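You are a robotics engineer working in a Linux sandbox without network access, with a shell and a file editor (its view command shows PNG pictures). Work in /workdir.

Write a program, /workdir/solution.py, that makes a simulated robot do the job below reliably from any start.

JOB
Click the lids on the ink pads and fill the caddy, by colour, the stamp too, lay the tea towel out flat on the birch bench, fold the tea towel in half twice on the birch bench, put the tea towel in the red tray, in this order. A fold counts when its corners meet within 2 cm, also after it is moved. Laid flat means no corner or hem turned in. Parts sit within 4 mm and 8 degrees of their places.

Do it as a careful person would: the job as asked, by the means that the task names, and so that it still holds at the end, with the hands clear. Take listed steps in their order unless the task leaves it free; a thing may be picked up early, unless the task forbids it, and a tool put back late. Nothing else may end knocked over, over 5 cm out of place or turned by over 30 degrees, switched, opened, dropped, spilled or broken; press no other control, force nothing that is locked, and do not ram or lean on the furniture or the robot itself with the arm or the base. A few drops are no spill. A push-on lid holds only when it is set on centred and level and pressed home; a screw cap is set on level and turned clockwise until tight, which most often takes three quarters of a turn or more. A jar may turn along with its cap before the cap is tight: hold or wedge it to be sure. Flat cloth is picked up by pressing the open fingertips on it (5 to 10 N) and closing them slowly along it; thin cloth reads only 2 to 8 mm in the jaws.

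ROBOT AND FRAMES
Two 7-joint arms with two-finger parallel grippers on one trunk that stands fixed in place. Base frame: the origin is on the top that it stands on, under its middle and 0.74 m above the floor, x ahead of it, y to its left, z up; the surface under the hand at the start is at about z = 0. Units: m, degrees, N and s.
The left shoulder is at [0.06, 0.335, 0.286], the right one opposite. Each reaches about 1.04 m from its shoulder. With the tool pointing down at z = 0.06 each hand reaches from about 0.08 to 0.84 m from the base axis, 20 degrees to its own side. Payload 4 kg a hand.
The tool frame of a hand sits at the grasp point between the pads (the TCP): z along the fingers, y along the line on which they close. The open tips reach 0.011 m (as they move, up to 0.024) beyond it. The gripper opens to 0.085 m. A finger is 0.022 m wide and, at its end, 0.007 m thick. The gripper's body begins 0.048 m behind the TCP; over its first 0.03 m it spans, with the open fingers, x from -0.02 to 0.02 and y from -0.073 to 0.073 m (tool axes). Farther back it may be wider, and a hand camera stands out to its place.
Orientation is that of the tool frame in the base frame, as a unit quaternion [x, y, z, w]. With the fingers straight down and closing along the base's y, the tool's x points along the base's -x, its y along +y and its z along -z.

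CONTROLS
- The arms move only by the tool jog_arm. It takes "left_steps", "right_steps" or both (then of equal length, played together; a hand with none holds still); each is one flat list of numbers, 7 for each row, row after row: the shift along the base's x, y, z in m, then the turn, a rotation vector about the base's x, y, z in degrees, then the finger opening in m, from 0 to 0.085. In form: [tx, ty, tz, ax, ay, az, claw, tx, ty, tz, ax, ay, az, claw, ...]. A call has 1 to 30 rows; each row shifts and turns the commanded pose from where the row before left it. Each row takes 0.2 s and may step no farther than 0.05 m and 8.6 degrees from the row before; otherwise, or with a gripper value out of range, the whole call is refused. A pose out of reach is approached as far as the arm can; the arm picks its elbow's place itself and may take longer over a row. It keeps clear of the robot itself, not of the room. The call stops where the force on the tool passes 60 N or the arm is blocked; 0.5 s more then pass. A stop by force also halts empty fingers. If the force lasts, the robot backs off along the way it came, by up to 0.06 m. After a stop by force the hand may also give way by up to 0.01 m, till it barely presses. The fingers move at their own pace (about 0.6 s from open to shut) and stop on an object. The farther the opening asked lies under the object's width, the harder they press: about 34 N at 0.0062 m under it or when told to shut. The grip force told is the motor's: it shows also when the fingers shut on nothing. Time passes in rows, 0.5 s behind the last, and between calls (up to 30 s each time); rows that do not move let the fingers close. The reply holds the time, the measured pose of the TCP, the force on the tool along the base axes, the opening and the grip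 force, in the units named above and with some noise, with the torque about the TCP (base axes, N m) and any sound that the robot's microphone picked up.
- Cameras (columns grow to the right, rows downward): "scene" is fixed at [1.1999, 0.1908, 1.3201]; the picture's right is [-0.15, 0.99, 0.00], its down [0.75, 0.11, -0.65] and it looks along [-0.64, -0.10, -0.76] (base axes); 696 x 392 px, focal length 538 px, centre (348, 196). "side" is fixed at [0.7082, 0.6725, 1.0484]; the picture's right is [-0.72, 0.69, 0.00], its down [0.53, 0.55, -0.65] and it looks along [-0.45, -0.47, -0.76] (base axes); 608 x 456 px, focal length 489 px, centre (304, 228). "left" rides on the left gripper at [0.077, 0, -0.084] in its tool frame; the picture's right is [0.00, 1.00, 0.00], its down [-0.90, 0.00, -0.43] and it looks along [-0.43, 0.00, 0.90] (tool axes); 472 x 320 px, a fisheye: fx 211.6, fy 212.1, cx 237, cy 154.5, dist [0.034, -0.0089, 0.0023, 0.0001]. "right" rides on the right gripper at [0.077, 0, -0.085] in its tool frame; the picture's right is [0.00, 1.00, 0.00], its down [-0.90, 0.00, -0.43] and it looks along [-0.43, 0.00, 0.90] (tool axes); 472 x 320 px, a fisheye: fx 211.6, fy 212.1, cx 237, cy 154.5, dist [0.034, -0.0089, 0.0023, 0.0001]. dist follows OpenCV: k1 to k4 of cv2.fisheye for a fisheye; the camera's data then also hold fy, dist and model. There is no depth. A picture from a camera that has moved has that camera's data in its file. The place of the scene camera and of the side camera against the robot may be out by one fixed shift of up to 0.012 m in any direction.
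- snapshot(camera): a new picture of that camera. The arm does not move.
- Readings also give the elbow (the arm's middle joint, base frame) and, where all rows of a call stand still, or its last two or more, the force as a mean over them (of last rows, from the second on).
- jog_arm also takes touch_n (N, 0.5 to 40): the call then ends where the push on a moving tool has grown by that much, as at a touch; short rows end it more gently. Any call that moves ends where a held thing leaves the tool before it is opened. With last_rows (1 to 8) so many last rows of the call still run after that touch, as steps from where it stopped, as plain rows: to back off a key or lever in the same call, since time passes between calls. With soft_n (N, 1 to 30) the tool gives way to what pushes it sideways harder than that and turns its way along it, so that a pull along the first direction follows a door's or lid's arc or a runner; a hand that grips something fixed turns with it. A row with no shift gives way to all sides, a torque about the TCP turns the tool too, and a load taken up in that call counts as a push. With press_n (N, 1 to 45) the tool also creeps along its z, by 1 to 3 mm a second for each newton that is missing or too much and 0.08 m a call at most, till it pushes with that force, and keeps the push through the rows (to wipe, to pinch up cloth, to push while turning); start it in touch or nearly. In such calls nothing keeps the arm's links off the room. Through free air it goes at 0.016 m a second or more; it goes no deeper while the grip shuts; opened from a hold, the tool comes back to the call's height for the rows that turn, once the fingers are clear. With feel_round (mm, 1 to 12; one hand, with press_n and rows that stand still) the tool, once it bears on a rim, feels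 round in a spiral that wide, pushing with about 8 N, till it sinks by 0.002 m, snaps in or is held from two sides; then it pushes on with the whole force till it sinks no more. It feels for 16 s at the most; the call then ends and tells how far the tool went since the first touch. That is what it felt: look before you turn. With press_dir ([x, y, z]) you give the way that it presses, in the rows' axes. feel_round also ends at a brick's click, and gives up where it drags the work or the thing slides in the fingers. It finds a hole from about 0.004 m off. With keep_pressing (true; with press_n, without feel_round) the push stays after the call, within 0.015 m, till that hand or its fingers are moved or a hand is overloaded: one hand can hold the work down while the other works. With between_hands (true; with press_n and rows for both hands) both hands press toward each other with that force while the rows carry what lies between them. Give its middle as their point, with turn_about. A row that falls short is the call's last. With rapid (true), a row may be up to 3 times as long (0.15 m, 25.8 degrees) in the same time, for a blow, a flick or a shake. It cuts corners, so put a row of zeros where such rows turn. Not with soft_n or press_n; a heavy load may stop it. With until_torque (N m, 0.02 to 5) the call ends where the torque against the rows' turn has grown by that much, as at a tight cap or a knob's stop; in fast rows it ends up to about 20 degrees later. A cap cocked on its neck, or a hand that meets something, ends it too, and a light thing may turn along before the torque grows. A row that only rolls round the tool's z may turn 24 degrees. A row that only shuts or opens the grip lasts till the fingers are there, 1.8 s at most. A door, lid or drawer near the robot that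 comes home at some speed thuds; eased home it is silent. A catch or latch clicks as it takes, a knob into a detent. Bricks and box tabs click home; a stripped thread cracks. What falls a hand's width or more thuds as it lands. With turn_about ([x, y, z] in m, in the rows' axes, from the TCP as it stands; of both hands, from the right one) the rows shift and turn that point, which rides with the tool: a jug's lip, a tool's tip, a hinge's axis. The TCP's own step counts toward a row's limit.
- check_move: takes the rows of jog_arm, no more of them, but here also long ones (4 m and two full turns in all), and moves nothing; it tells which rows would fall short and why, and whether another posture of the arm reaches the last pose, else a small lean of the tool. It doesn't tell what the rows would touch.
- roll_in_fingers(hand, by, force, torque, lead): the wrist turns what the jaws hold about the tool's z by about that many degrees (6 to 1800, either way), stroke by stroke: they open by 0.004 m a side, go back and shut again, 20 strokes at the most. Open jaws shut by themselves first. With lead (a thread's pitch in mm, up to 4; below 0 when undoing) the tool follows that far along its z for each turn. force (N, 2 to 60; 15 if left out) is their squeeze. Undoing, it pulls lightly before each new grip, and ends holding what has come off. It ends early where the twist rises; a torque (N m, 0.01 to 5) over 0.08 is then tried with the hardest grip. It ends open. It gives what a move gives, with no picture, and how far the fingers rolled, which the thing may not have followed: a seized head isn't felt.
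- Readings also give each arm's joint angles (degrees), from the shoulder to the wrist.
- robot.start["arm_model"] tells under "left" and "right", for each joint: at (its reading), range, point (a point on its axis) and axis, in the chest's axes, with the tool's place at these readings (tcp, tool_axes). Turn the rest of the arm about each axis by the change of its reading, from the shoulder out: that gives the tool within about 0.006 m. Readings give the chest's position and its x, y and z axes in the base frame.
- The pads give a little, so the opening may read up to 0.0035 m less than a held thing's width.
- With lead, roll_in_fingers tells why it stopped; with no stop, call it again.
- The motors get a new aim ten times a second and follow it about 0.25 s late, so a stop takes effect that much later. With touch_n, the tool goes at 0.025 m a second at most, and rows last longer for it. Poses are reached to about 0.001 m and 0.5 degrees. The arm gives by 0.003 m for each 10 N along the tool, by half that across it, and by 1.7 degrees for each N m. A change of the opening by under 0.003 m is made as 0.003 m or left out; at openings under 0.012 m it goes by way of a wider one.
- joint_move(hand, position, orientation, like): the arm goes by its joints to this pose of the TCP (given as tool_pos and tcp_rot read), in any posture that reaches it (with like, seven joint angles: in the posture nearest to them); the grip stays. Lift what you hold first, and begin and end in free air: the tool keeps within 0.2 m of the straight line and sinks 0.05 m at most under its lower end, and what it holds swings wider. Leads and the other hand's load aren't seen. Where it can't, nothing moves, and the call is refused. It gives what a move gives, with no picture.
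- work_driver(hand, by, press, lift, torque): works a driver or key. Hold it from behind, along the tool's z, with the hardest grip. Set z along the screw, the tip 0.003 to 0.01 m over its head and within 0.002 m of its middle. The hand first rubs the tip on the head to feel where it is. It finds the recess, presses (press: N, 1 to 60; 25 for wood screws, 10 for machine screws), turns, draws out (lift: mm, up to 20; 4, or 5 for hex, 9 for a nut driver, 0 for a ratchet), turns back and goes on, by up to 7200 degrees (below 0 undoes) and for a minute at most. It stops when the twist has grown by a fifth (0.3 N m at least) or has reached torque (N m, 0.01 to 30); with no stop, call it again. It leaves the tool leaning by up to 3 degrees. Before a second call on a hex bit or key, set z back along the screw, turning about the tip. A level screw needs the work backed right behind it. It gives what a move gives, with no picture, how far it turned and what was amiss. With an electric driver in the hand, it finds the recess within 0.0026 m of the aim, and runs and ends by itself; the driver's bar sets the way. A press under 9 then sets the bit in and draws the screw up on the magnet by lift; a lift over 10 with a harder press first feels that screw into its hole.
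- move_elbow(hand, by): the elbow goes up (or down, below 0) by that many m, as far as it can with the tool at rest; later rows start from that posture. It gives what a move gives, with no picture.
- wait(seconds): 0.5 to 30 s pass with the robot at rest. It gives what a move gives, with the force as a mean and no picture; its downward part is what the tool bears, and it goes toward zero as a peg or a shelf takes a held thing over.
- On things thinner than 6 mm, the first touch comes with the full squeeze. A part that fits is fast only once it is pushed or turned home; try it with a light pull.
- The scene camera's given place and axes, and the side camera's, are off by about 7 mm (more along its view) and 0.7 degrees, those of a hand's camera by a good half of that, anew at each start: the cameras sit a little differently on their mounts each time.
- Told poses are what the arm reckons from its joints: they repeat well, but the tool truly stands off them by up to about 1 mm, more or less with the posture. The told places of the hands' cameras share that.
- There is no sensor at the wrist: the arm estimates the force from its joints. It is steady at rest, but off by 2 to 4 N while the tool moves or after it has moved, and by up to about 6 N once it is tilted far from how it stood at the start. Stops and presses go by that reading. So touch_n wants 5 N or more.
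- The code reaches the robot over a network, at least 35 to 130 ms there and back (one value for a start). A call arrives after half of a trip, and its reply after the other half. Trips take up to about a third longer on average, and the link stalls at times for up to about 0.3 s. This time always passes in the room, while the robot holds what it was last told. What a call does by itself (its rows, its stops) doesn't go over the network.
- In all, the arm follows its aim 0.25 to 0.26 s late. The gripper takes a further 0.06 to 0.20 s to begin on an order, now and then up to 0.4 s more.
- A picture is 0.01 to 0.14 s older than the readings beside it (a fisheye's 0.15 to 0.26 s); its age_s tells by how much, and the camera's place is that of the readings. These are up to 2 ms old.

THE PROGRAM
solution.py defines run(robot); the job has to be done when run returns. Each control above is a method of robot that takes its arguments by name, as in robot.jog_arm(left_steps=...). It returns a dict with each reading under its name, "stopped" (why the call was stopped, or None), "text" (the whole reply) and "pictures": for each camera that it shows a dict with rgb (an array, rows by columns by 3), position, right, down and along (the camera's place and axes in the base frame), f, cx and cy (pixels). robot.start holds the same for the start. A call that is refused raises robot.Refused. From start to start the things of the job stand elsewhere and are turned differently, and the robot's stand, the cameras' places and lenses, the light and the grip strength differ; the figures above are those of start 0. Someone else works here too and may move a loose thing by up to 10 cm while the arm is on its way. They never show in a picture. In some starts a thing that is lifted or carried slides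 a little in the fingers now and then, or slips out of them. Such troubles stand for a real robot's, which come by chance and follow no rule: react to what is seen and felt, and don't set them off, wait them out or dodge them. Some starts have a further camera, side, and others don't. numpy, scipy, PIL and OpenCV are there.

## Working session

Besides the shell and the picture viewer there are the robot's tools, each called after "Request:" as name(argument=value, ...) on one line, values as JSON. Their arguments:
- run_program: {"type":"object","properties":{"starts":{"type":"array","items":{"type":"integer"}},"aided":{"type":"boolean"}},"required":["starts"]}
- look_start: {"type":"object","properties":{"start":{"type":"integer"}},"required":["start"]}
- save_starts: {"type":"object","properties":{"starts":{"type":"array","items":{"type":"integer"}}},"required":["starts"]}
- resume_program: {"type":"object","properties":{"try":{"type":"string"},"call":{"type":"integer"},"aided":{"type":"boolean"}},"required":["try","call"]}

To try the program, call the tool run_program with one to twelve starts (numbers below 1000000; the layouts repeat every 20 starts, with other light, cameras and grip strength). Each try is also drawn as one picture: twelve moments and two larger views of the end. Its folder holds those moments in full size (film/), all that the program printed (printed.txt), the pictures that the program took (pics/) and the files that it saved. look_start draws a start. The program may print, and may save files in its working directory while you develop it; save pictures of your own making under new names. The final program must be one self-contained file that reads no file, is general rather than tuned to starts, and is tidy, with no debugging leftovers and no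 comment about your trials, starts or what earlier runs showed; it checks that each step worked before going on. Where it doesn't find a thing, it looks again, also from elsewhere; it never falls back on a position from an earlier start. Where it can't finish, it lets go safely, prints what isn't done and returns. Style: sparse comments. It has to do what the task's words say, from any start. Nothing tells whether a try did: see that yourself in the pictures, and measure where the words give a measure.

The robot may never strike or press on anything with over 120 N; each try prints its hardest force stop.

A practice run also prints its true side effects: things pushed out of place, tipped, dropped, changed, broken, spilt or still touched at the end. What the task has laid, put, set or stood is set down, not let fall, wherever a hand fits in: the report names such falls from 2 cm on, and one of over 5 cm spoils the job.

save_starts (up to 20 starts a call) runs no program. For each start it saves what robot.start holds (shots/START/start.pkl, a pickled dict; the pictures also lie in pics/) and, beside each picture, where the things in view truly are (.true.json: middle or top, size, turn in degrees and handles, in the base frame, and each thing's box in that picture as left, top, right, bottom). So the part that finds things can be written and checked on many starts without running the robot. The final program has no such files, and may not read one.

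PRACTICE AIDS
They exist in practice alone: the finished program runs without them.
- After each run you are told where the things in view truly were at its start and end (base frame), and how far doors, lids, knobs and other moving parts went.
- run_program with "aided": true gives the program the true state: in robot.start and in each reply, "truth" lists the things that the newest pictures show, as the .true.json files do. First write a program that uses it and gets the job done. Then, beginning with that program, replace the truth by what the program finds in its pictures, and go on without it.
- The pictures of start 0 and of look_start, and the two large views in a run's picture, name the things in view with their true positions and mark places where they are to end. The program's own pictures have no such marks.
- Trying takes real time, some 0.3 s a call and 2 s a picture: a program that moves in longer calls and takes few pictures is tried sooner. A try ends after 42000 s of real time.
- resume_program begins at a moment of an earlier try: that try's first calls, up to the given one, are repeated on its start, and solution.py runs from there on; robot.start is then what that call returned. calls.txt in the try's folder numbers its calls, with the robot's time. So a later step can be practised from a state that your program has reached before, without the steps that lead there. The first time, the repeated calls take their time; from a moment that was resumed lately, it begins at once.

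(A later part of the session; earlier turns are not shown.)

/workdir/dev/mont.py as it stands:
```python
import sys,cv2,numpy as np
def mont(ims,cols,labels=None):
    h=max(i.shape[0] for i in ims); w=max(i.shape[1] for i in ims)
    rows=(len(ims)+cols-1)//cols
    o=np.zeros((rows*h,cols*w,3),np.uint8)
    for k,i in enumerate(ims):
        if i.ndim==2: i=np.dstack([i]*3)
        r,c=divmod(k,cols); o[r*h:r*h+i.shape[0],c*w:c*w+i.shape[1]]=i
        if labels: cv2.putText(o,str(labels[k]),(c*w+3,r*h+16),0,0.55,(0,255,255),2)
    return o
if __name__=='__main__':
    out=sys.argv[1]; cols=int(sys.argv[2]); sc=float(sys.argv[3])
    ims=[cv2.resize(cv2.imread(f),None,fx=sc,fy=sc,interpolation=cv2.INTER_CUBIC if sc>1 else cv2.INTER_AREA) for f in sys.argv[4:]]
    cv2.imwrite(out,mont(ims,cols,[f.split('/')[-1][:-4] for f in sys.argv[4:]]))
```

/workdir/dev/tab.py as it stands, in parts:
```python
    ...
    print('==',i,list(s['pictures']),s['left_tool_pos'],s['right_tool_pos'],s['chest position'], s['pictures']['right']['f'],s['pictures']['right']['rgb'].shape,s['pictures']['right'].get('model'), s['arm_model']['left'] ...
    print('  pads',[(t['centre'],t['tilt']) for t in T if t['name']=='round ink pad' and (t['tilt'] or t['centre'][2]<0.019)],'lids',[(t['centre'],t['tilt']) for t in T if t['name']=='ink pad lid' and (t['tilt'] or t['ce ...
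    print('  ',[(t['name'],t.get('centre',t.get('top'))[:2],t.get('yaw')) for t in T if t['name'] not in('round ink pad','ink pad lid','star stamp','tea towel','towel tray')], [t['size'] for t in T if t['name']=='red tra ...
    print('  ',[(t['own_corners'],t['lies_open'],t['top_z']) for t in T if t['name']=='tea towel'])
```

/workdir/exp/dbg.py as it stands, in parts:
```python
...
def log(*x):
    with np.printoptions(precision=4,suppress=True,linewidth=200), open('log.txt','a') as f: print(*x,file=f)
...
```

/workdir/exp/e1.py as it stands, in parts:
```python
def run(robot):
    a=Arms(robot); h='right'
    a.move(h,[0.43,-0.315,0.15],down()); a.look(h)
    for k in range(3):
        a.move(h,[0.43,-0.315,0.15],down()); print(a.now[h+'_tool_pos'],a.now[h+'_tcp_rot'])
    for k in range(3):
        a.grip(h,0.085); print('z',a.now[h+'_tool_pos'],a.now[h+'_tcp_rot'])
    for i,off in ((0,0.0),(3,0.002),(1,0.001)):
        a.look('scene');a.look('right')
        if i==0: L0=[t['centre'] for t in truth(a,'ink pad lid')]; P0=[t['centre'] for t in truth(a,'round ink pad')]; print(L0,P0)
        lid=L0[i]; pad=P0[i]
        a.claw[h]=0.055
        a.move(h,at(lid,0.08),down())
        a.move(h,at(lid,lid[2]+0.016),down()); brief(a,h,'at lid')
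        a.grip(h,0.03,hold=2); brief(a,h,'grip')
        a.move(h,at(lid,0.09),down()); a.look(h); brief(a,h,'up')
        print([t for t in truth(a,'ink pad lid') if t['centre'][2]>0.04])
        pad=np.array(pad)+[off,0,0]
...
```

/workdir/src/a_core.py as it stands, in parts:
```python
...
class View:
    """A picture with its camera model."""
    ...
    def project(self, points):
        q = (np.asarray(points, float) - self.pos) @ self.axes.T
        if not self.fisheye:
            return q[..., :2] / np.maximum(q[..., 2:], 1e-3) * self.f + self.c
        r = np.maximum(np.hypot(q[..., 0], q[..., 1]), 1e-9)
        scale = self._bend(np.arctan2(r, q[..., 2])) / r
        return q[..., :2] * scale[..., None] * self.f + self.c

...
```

View /workdir/tmp/a.png

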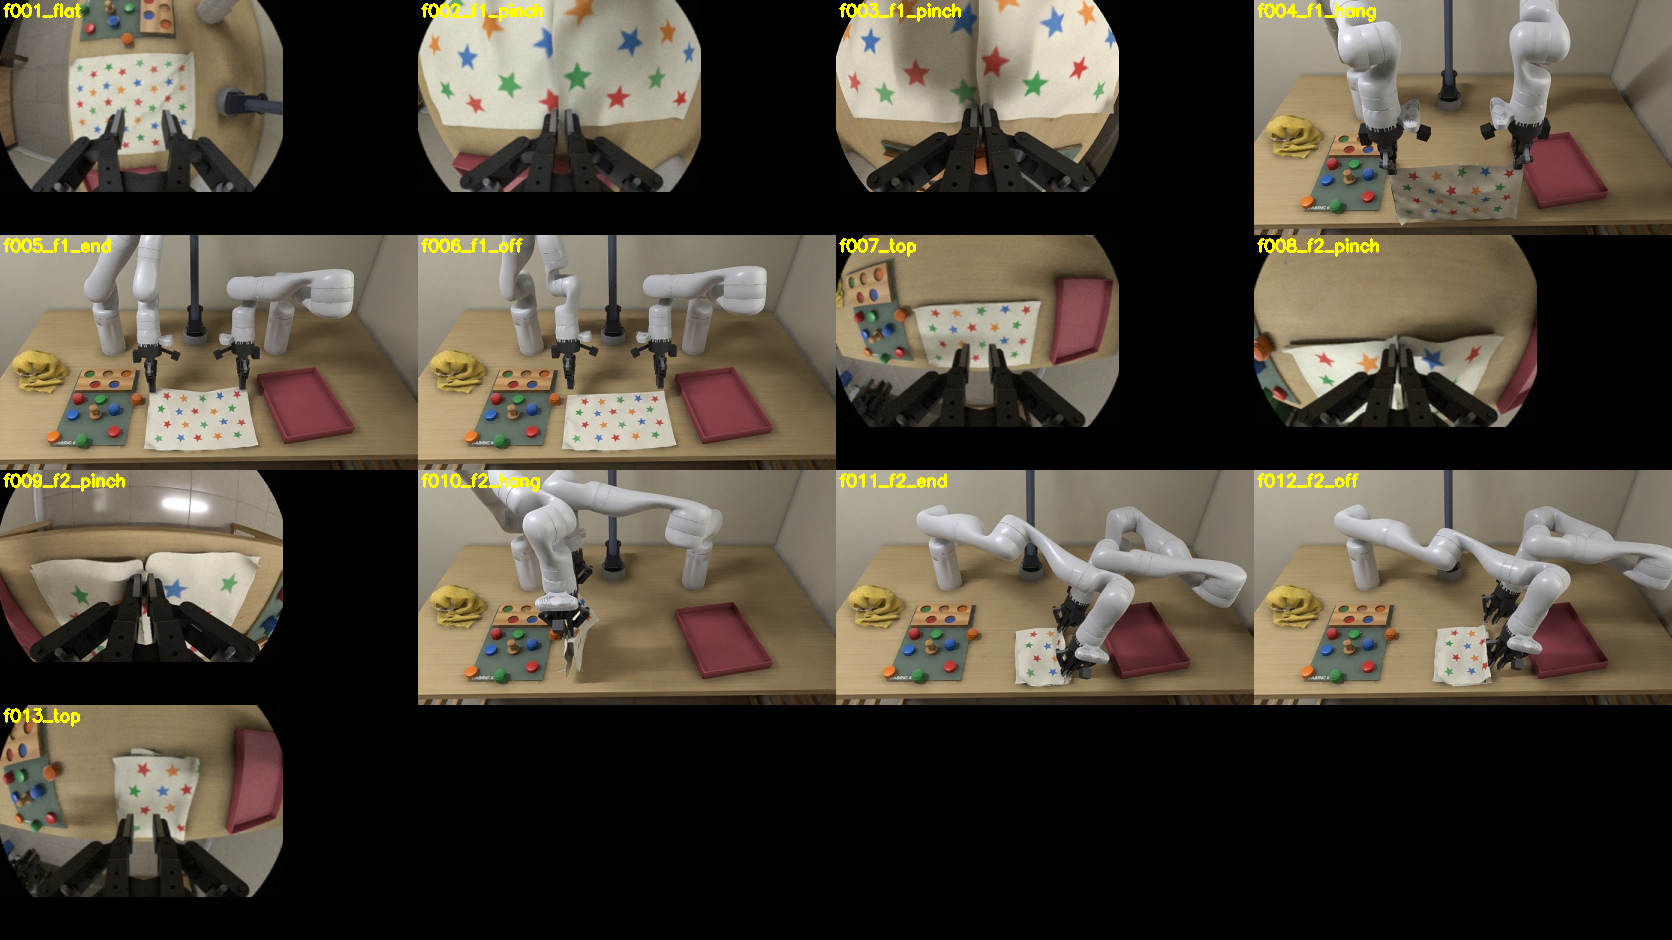

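```bash
cd /workdir && ls shots/0/pics && python3 dev/mont.py tmp/a.png 5 0.75 $(for i in $(seq 0 19); do ls shots/$i/pics/*right.png; done) && cat shots/0/pics/*right.json && ls runs/013_start2/pics | head -20
```

```text
000_left.json
000_left.png
000_left.true.json
000_right.json
000_right.png
000_right.true.json
000_scene.json
000_scene.png
000_scene.true.json
000_side.json
000_side.png
000_side.true.json
{"position": [0.3625, -0.1406, 0.3748], "right": [0.0039, 1.0, 0.0013], "down": [0.903, -0.0042, 0.4296], "along": [0.4297, -0.0005, -0.903], "f": 211.6, "cx": 237.0, "cy": 154.5, "fy": 212.1, "dist": [0.034, -0.0089, 0.0023, 0.0001], "model": "fisheye", "age_s": 0.254}064_left.json
064_left.png
071_left.json
071_left.png
072_right.json
072_right.png
074_scene.json
074_scene.png
077_scene.json
077_scene.png
081_scene.json
081_scene.png
083_left.json
083_left.png
088_left.json
088_left.png
089_right.json
089_right.png
092_scene.json
092_scene.png
```

View /workdir/tmp/a.png

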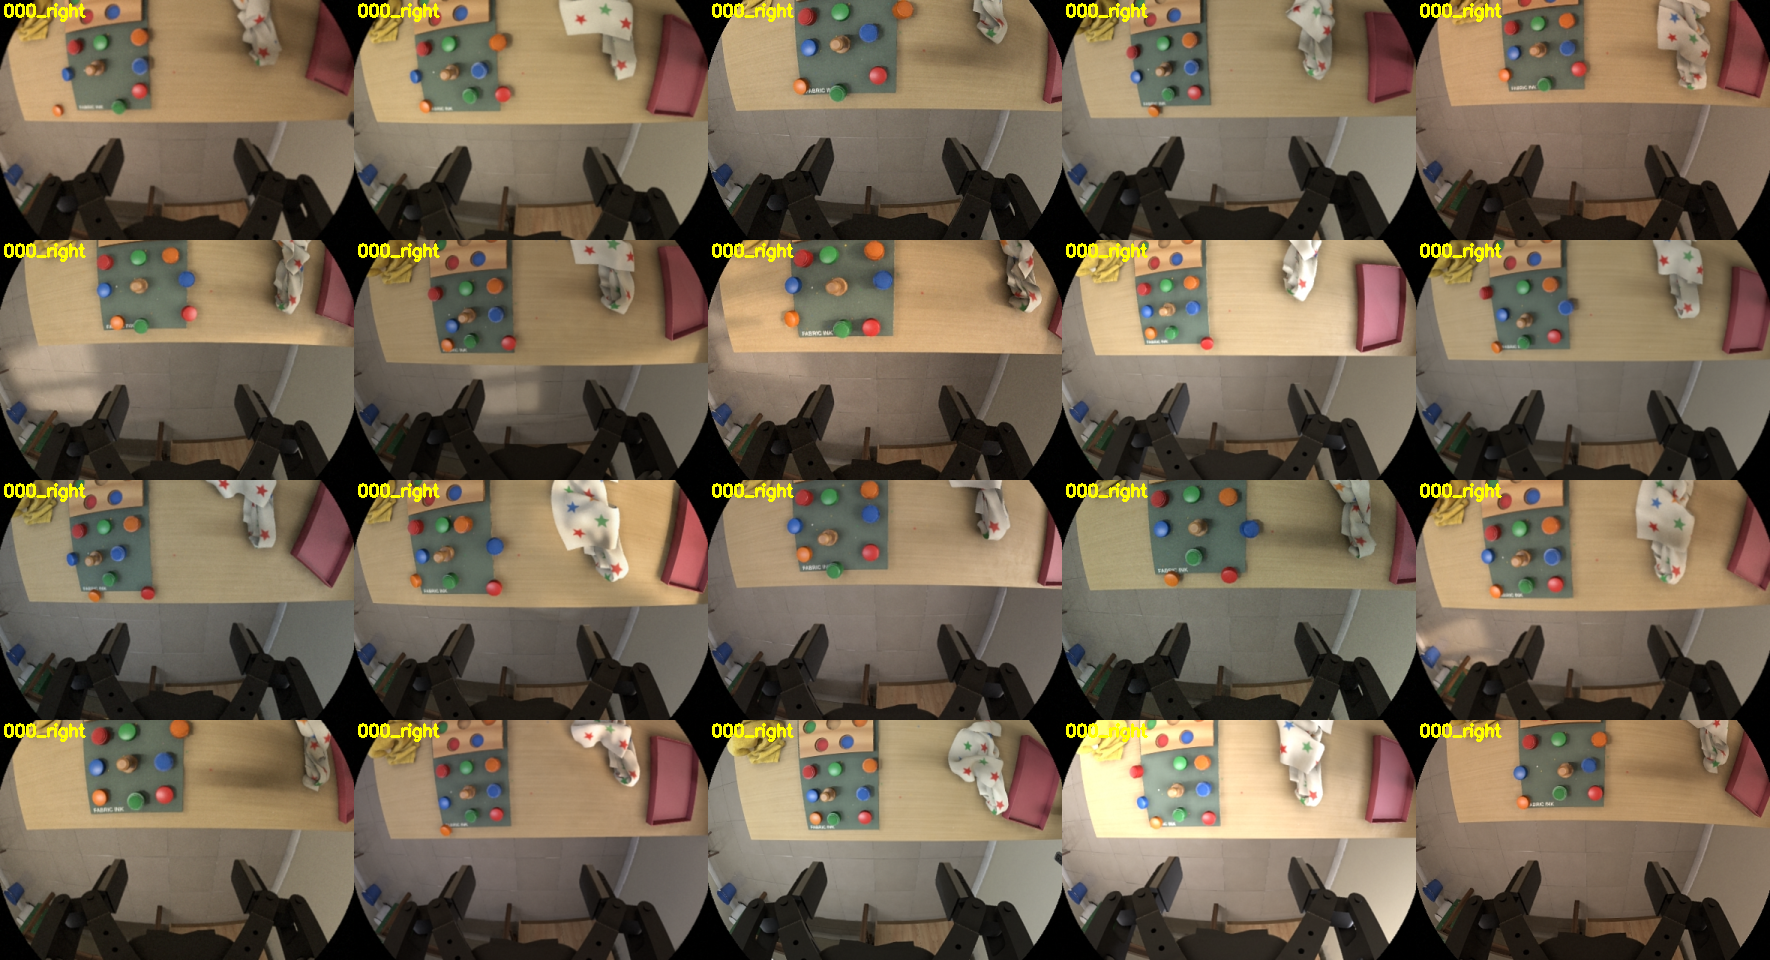

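```bash
cd /workdir && cat > dev/lib.py <<'E'
import sys,json,glob,pickle,cv2,numpy as np
sys.path.insert(0,'/workdir/dev')
from mont import mont
np.set_printoptions(precision=4,suppress=True,linewidth=200)
def src(*fs):
    g={}
    exec(compile(''.join(open('/workdir/'+f).read() for f in fs),'src','exec'),g); return g
def pic(path):
    d=json.load(open(path[:-4]+'.json')); d['rgb']=cv2.imread(path)[...,::-1]; return d
def true(path): return json.load(open(path[:-4]+'.true.json'))['things']
def show(ims,cols,labels=None,scale=1,out='/workdir/tmp/a.png'):
    ims=[i.astype(np.uint8)*255 if i.dtype==bool else np.clip(i,0,255).astype(np.uint8) for i in ims]
    ims=[i[...,::-1] if i.ndim==3 else i for i in ims]
    if scale!=1: ims=[cv2.resize(i,None,fx=scale,fy=scale,interpolation=cv2.INTER_CUBIC if scale>1 else cv2.INTER_AREA) for i in ims]
    cv2.imwrite(out,mont(ims,cols,labels))
E
cat > tmp/t.py <<'E'
import sys; sys.path.insert(0,'dev')
from lib import *
G=src('src/a_core.py'); globals().update(G)
ims=[];lab=[]
for s in range(20):
  for cam in ('left',):
    v=View(pic(f'shots/{s}/pics/000_{cam}.png'))
    X,Y=np.meshgrid(np.arange(0.25,0.58,0.002),np.arange(-0.3,0.45,0.002),indexing='ij')
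    px=v.project(np.dstack([X,Y,0*X])).astype(np.float32)
    im=cv2.remap(cv2.GaussianBlur(v.rgb.astype(np.float32),(0,0),1),px[...,0],px[...,1],1)
    w=np.log((im[...,0]+im[...,1])/2+4)-np.log(im[...,2]+4)
    ok=im.min(-1)>40
    med=np.median(w[ok&(X<0.54)&(abs(Y)<0.2)]); 
    ims.append(np.vstack([im,np.dstack([(w-med)*500+170]*3)])); lab.append('%d %.2f'%(s,med))
show(ims,5,lab)
E
python3 tmp/t.py
```

```text
(no output)
```

View /workdir/tmp/a.png

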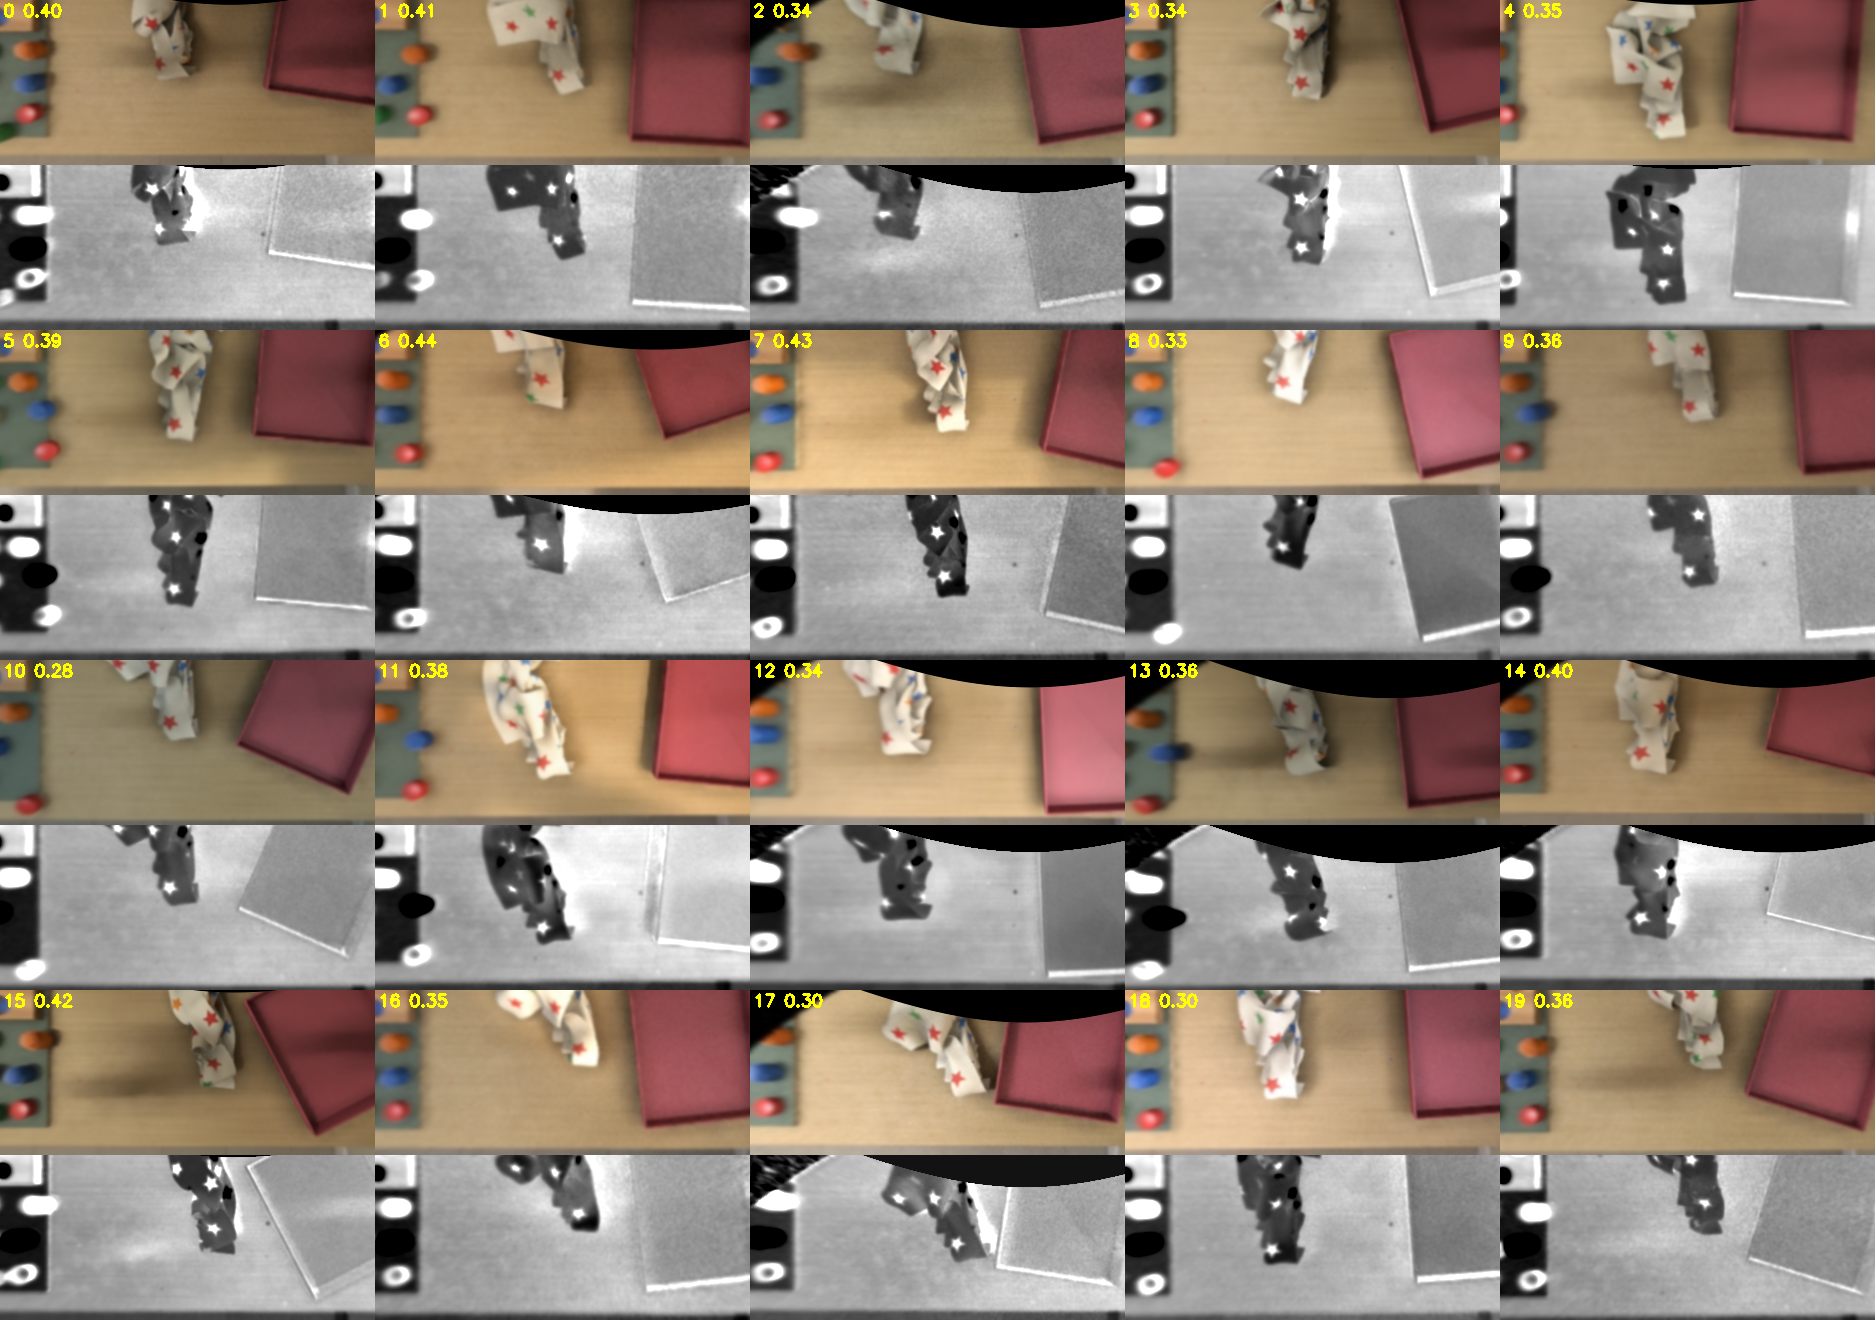

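```bash
cd /workdir && ls runs/002_start0/pics runs/003_start0/pics | grep -v json | tr '\n' ' '; python3 - <<'E'
import glob,json,numpy as np
for f in sorted(glob.glob('runs/00[23]_start0/pics/*right.json')):
    d=json.load(open(f)); print(f[5:8],f.split('/')[-1],d['position'],np.round(d['along'],2))
E
```

```text
runs/002_start0/pics: 000_left.png 000_right.png 000_scene.png 000_side.png 002_right.png 004_right.png 007_right.png 009_right.png 011_right.png 013_right.png 016_left.png 018_left.png 019_scene.png  runs/003_start0/pics: 000_left.png 000_right.png 000_scene.png 000_side.png 002_right.png 010_scene.png 011_right.png 017_right.png 020_right.png 037_right.png 041_right.png 042_scene.png 043_right.png 049_right.png 052_right.png 069_right.png 073_right.png 074_scene.png 075_right.png 081_right.png 085_right.png 102_right.png 105_right.png 002 000_right.json [0.3625, -0.1406, 0.3748] [ 0.43 -0.   -0.9 ]
002 002_right.json [0.3972, -0.3164, 0.3097] [ 0.  0. -1.]
002 004_right.json [0.2672, -0.3142, 0.1787] [ 0.01 -0.   -1.  ]
002 007_right.json [0.3772, -0.3497, 0.1896] [ 0.01 -0.   -1.  ]
002 009_right.json [0.4367, -0.2496, 0.1788] [ 0.01 -0.   -1.  ]
002 011_right.json [0.3361, -0.223, 0.1453] [ 0.43 -0.   -0.9 ]
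002 013_right.json [0.3336, -0.3325, 0.1656] [ 0.43  0.   -0.9 ]
003 000_right.json [0.3625, -0.1406, 0.3748] [ 0.43 -0.   -0.9 ]
003 002_right.json [0.3547, -0.315, 0.2365] [ 0.43 -0.   -0.9 ]
003 011_right.json [0.3529, -0.3161, 0.235] [ 0.43  0.   -0.9 ]
003 017_right.json [0.3958, -0.2287, 0.1751] [ 0.43 -0.   -0.9 ]
003 020_right.json [0.2755, -0.3876, 0.1493] [ 0.43  0.   -0.9 ]
003 037_right.json [0.2762, -0.3884, 0.1316] [ 0.44  0.   -0.9 ]
003 041_right.json [0.2747, -0.387, 0.1649] [ 0.42  0.   -0.91]
003 043_right.json [0.2748, -0.387, 0.1652] [ 0.42  0.   -0.91]
003 049_right.json [0.4468, -0.4992, 0.1756] [ 0.43 -0.01 -0.9 ]
003 052_right.json [0.275, -0.2225, 0.1495] [ 0.43  0.   -0.9 ]
003 069_right.json [0.2757, -0.2213, 0.1313] [ 0.44  0.   -0.9 ]
003 073_right.json [0.2747, -0.2219, 0.1651] [ 0.42 -0.   -0.91]
003 075_right.json [0.2749, -0.2219, 0.1656] [ 0.42 -0.   -0.91]
003 081_right.json [0.3415, -0.4272, 0.1749] [ 0.43 -0.   -0.9 ]
003 085_right.json [0.3384, -0.2217, 0.1505] [ 0.43  0.   -0.9 ]
003 102_right.json [0.3391, -0.221, 0.1316] [ 0.44 -0.01 -0.9 ]
003 105_right.json [0.336, -0.2229, 0.1649] [ 0.43  0.01 -0.9 ]
```

```bash
cd /workdir && python3 dev/mont.py tmp/a.png 3 1.35 runs/002_start0/pics/{002,004,007,011,013}_right.png runs/003_start0/pics/{020,043,049,105}_right.png
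```

```text
(no output)
```

View /workdir/tmp/a.png

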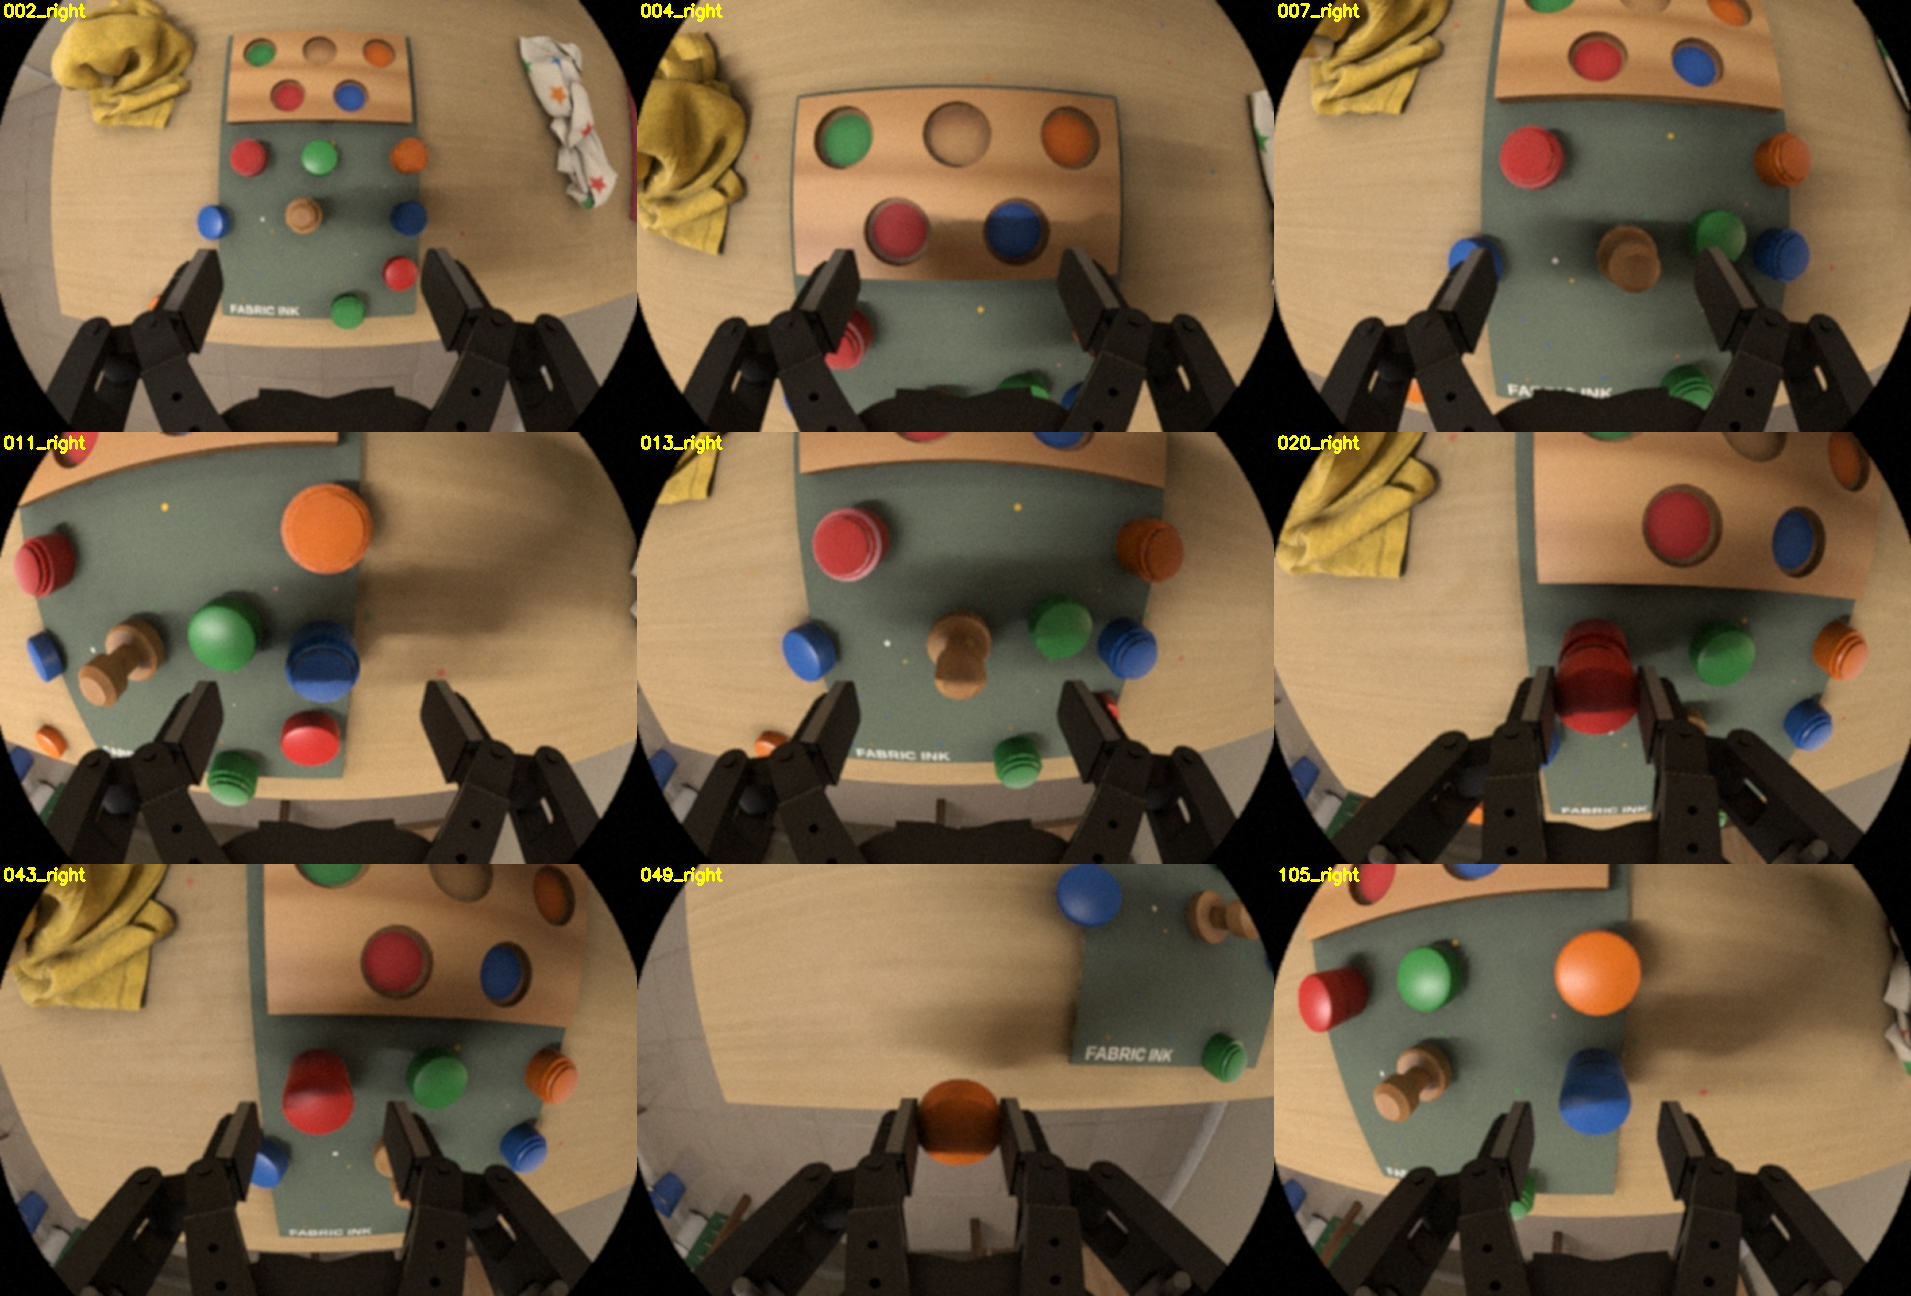

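```bash
cd /workdir && cat > tmp/t.py <<'E'
import sys; sys.path.insert(0,'dev')
from lib import *
G=src('src/a_core.py'); globals().update(G)
img=np.full((900,1000,3),255,np.uint8)
def P(a,b): return int(400+a*350),int(400-b*330)
for t in np.arange(-1.5,2,0.25):
    cv2.line(img,P(t,-2),P(t,2),(220,220,220)); cv2.line(img,P(-2,t),P(2,t),(220,220,220)); cv2.putText(img,'%.2f'%t,(P(t,0)[0],12),0,0.4,0); cv2.putText(img,'%.2f'%t,(0,P(0,t)[1]),0,0.4,0)
cols={'pad':[(255,0,0),(0,0,255),(0,160,0),(255,140,0)],'lid':[(255,100,150),(0,180,255),(100,255,100),(200,200,0)]}
rng=np.random.default_rng(0)
for s in range(20):
    f=f'shots/{s}/pics/000_right.png'; v=View(pic(f)); T=true(f'shots/{s}/pics/000_scene.png'); Tr=true(f)
    L=np.log(cv2.GaussianBlur(v.rgb.astype(np.float32),(0,0),0.7)+4); A=np.dstack([L[...,0]-L[...,1],L[...,1]-L[...,2]])
    def samp(pts):
        px=np.round(v.project(pts)).astype(int); px=px[(px[:,1]>=0)&(px[:,0]>0)&(px[:,0]<472)]; return A[px[:,1],px[:,0]]
    W=samp(np.c_[rng.uniform(0.42,0.53,300),rng.uniform(-0.15,0.0,300),np.zeros(300)]); w=np.median(W,0)
    def dots(X,c):
        for x in X[rng.permutation(len(X))[:25]]-w: cv2.circle(img,P(*x),1,c,-1)
    dots(W,(150,150,150))
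    for t in Tr:
        if 'box' not in t: continue
        l,tp,r,b=t['box']; cx,cy=(l+r)//2,(tp+b)//2; k=max(2,(r-l)//5)
        X=A[max(cy-k,0):cy+k,cx-k:cx+k].reshape(-1,2)
        if tp<=0 and t['name']!='ink board': continue
        same=[u['centre'] for u in T if u['name']==t['name']]
        if t['name']=='round ink pad' and len(same)==4: dots(X,cols['pad'][same.index(t['centre'])])
        if t['name']=='ink pad lid' and len(same)==4: dots(X,cols['lid'][same.index(t['centre'])])
        if t['name']=='star stamp': dots(X,(120,60,0)); print(s,w,t['centre'],t['yaw'])
        if t['name']=='red tray': dots(X,(160,0,160))
        if t['name']=='ink board': dots(samp(np.c_[rng.uniform(0.44,0.48,30),t['centre'][1]+rng.uniform(-0.05,0.02,30),np.zeros(30)]),(0,0,0)); dots(samp(np.c_[rng.uniform(0.27,0.30,30),t['centre'][1]+rng.uniform(0.07,0.085,30),np.zeros(30)+.02]),(0,200,200))
show([img],1)
E
python3 tmp/t.py
```

```text
0 [0.2034 0.3462] [0.41, -0.331, 0.031] 76.0
1 [0.1516 0.3371] [0.418, -0.315, 0.031] 90.0
2 [0.1502 0.3104] [0.418, -0.315, 0.031] 90.0
3 [0.1281 0.2815] [0.418, -0.315, 0.031] 90.0
4 [0.2424 0.3569] [0.418, -0.365, 0.031] 90.0
5 [0.1612 0.3092] [0.418, -0.315, 0.031] 90.0
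6 [0.1696 0.3338] [0.418, -0.315, 0.031] 90.0
7 [0.2107 0.3248] [0.418, -0.315, 0.031] 90.0
8 [0.1307 0.2372] [0.418, -0.315, 0.031] 90.0
9 [0.1235 0.2782] [0.437, -0.316, 0.031] 12.0
10 [0.0933 0.2435] [0.427, -0.348, 0.031] 144.0
11 [0.1477 0.2987] [0.418, -0.315, 0.031] 90.0
12 [0.1578 0.2456] [0.447, -0.333, 0.031] 91.0
13 [0.0862 0.293 ] [0.423, -0.302, 0.031] 20.0
14 [0.1809 0.3183] [0.418, -0.315, 0.031] 90.0
15 [0.1848 0.3628] [0.418, -0.315, 0.031] 90.0
16 [0.1761 0.2605] [0.418, -0.315, 0.031] 90.0
17 [0.1144 0.2629] [0.417, -0.337, 0.031] 180.0
18 [0.1145 0.2235] [0.418, -0.315, 0.031] 90.0
19 [0.2214 0.3545] [0.429, -0.3, 0.031] 109.0
```

View /workdir/tmp/a.png

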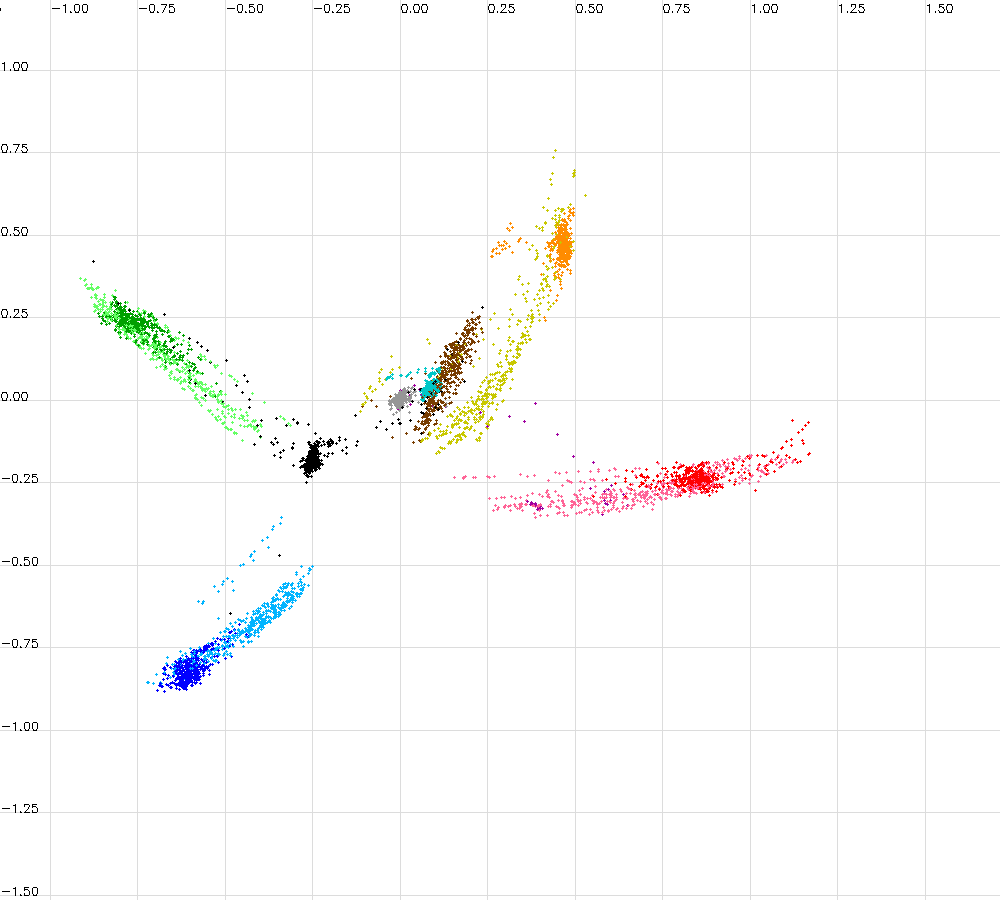

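```bash
cd /workdir && cat > tmp/t.py <<'E'
import sys; sys.path.insert(0,'dev')
from lib import *
for s in (0,4,13):
    S=pickle.load(open(f'shots/{s}/start.pkl','rb'))
    if s==0: print(list(S)); print(S['arm_model'])
    print(S['chest position'],S['left_joint angles'],S['right_joint angles'])
print([[t['top'] for t in true(f'shots/{s}/pics/000_scene.png') if t['name']=='birch bench'][0] for s in range(20)])
for s in range(20):
    T=true(f'shots/{s}/pics/000_scene.png'); t=[t for t in T if t['name']=='red tray'][0]; b=[t for t in T if t['name']=='ink caddy'][0]
    print(s,t['centre'][:2],t['yaw'],b['centre'][:2],b['yaw'],end=' | ')
E
python3 tmp/t.py; grep -h -i "snap" -r runs/003_start0/*.txt | head -3 | cut -c1-300
```

```text
['stopped', 'text', 'clock', 'left_tool_pos', 'left_tcp_rot', 'left_ft_force', 'left_wrist_torque', 'left_finger_gap', 'left_grasp_force', 'left_joint angles', 'left_elbow', 'right_tool_pos', 'right_tcp_rot', 'right_ft_force', 'right_wrist_torque', 'right_finger_gap', 'right_grasp_force', 'right_joint angles', 'right_elbow', 'chest position', 'chest axes', 'pictures', 'arm_model']
{'left': {'at': [-5.39, 21.89, -41.12, 96.04, 14.96, 68.03, 140.48], 'range': [[-175.0, 175.0], [-126.0, 126.0], [-175.0, 175.0], [2.0, 145.0], [-175.0, 175.0], [-117.0, 117.0], [-175.0, 175.0]], 'point': [[0.06, 0.33, -0.1283], [0.0595, 0.3354, 0.0], [0.137, 0.3491, 0.1952], [0.2117, 0.3513, 0.392], [0.3572, 0.2233, 0.315], [0.4327, 0.1607, 0.2751], [0.4316, 0.16, 0.1076]], 'axis': [[0.0, 0.0, -1.0], [-0.0939, 0.9956, 0.0], [0.3712, 0.035, 0.9279], [0.5368, 0.8073, -0.2452], [0.7144, -0.5895, -0.3769], [0.6345, 0.7729, -0.0063], [-0.0063, -0.003, -1.0]], 'slides': [False, False, False, False, False, False, False], 'tcp': [0.4307, 0.1596, -0.0344], 'tool_axes':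 [[-1.0, -0.0024, 0.0063], [-0.0024, 1.0, -0.003], [-0.0063, -0.003, -1.0]]}, 'right': {'at': [-1.1, 21.3, -39.08, 88.69, 13.59, 74.87, 140.27], 'range': [[-175.0, 175.0], [-126.0, 126.0], [-175.0, 175.0], [2.0, 145.0], [-175.0, 175.0], [-117.0, 117.0], [-175.0, 175.0]], 'point': [[0.06, -0.33, -0.1283], [0.0599, -0.3354, 0.0], [0.1362, -0.3432, 0.196], [0.209, -0.3397, 0.3935], [0.3602, -0.2062, 0.3406], [0.4389, -0.1408, 0.313], [0.4386, -0.1404, 0.1456]], 'axis': [[0.0, 0.0, 1.0], [0.0191, 0.9998, 0.0], [-0.3633, 0.0069, -0.9317], [-0.5723, 0.7874, 0.229], [-0.7433, -0.6161, 0.2606], [-0.6377, 0.7703, 0.0022], [0.001, -0.002, 1.0]], 'slides': [False, False, False, False, False, False, False], 'tcp': [0.4384, -0.1401, 0.0035], 'tool_axes': [[-1.0, 0.0019, 0.001], [0.0019, 1.0, 0.002], [-0.001, 0.002, -1.0]]}}
[0.0001, -0.0, 0.2859] [-5.4, 21.9, -41.1, 96.0, 15.0, 68.0, 140.5] [-1.1, 21.3, -39.1, 88.7, 13.6, 74.9, 140.3]
[-0.0001, 0.0002, 0.2858] [19.4, 22.6, -20.2, 73.9, 7.7, 84.8, 141.2] [-26.0, 32.4, -67.3, 80.4, 29.7, 86.4, 140.3]
[-0.0, -0.0001, 0.2859] [-14.2, 27.2, -41.0, 90.2, 18.6, 69.6, 149.7] [-21.0, 32.7, -58.1, 86.4, 28.2, 76.6, 140.4]
[[0.165, 0.03, 0.0], [0.165, 0.03, 0.0], [0.165, 0.03, 0.0], [0.165, 0.03, 0.0], [0.165, -0.02, 0.0], [0.165, 0.03, 0.0], [0.165, 0.03, 0.0], [0.165, 0.03, 0.0], [0.165, 0.03, 0.0], [0.165, 0.03, 0.0], [0.165, 0.03, 0.0], [0.165, 0.03, 0.0], [0.165, 0.03, 0.0], [0.165, 0.03, 0.0], [0.165, 0.03, 0.0], [0.165, 0.03, 0.0], [0.165, 0.03, 0.0], [0.165, 0.03, 0.0], [0.165, 0.03, 0.0], [0.165, 0.03, 0.0]]
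0 [0.301, 0.362] 81.0 [0.258, -0.315] 90.0 | 1 [0.386, 0.328] 87.0 [0.258, -0.315] 90.0 | 2 [0.371, 0.36] 100.0 [0.258, -0.315] 90.0 | 3 [0.341, 0.373] 104.0 [0.258, -0.315] 90.0 | 4 [0.37, 0.279] 85.0 [0.258, -0.365] 90.0 | 5 [0.329, 0.324] 85.0 [0.258, -0.315] 90.0 | 6 [0.298, 0.336] 108.0 [0.258, -0.315] 90.0 | 7 [0.368, 0.417] 77.0 [0.258, -0.315] 90.0 | 8 [0.378, 0.36] 102.0 [0.258, -0.315] 90.0 | 9 [0.378, 0.4] 94.0 [0.258, -0.315] 90.0 | 10 [0.327, 0.335] 66.0 [0.258, -0.315] 90.0 | 11 [0.353, 0.378] 84.0 [0.258, -0.315] 90.0 | 12 [0.4, 0.393] 93.0 [0.258, -0.315] 90.0 | 13 [0.382, 0.357] 96.0 [0.258, -0.315] 90.0 | 14 [0.328, 0.369] 76.0 [0.258, -0.315] 90.0 | 15 [0.351, 0.345] 118.0 [0.258, -0.315] 90.0 | 16 [0.36, 0.333] 96.0 [0.258, -0.315] 90.0 | 17 [0.353, 0.325] 81.0 [0.258, -0.315] 90.0 | 18 [0.348, 0.373] 94.0 [0.258, -0.315] 90.0 | 19 [0.348, 0.33] 73.0 [0.258, -0.315] 90.0 | 2 2.6 s snapshot
9 8.5 s snapshot
10 8.6 s snapshot
```

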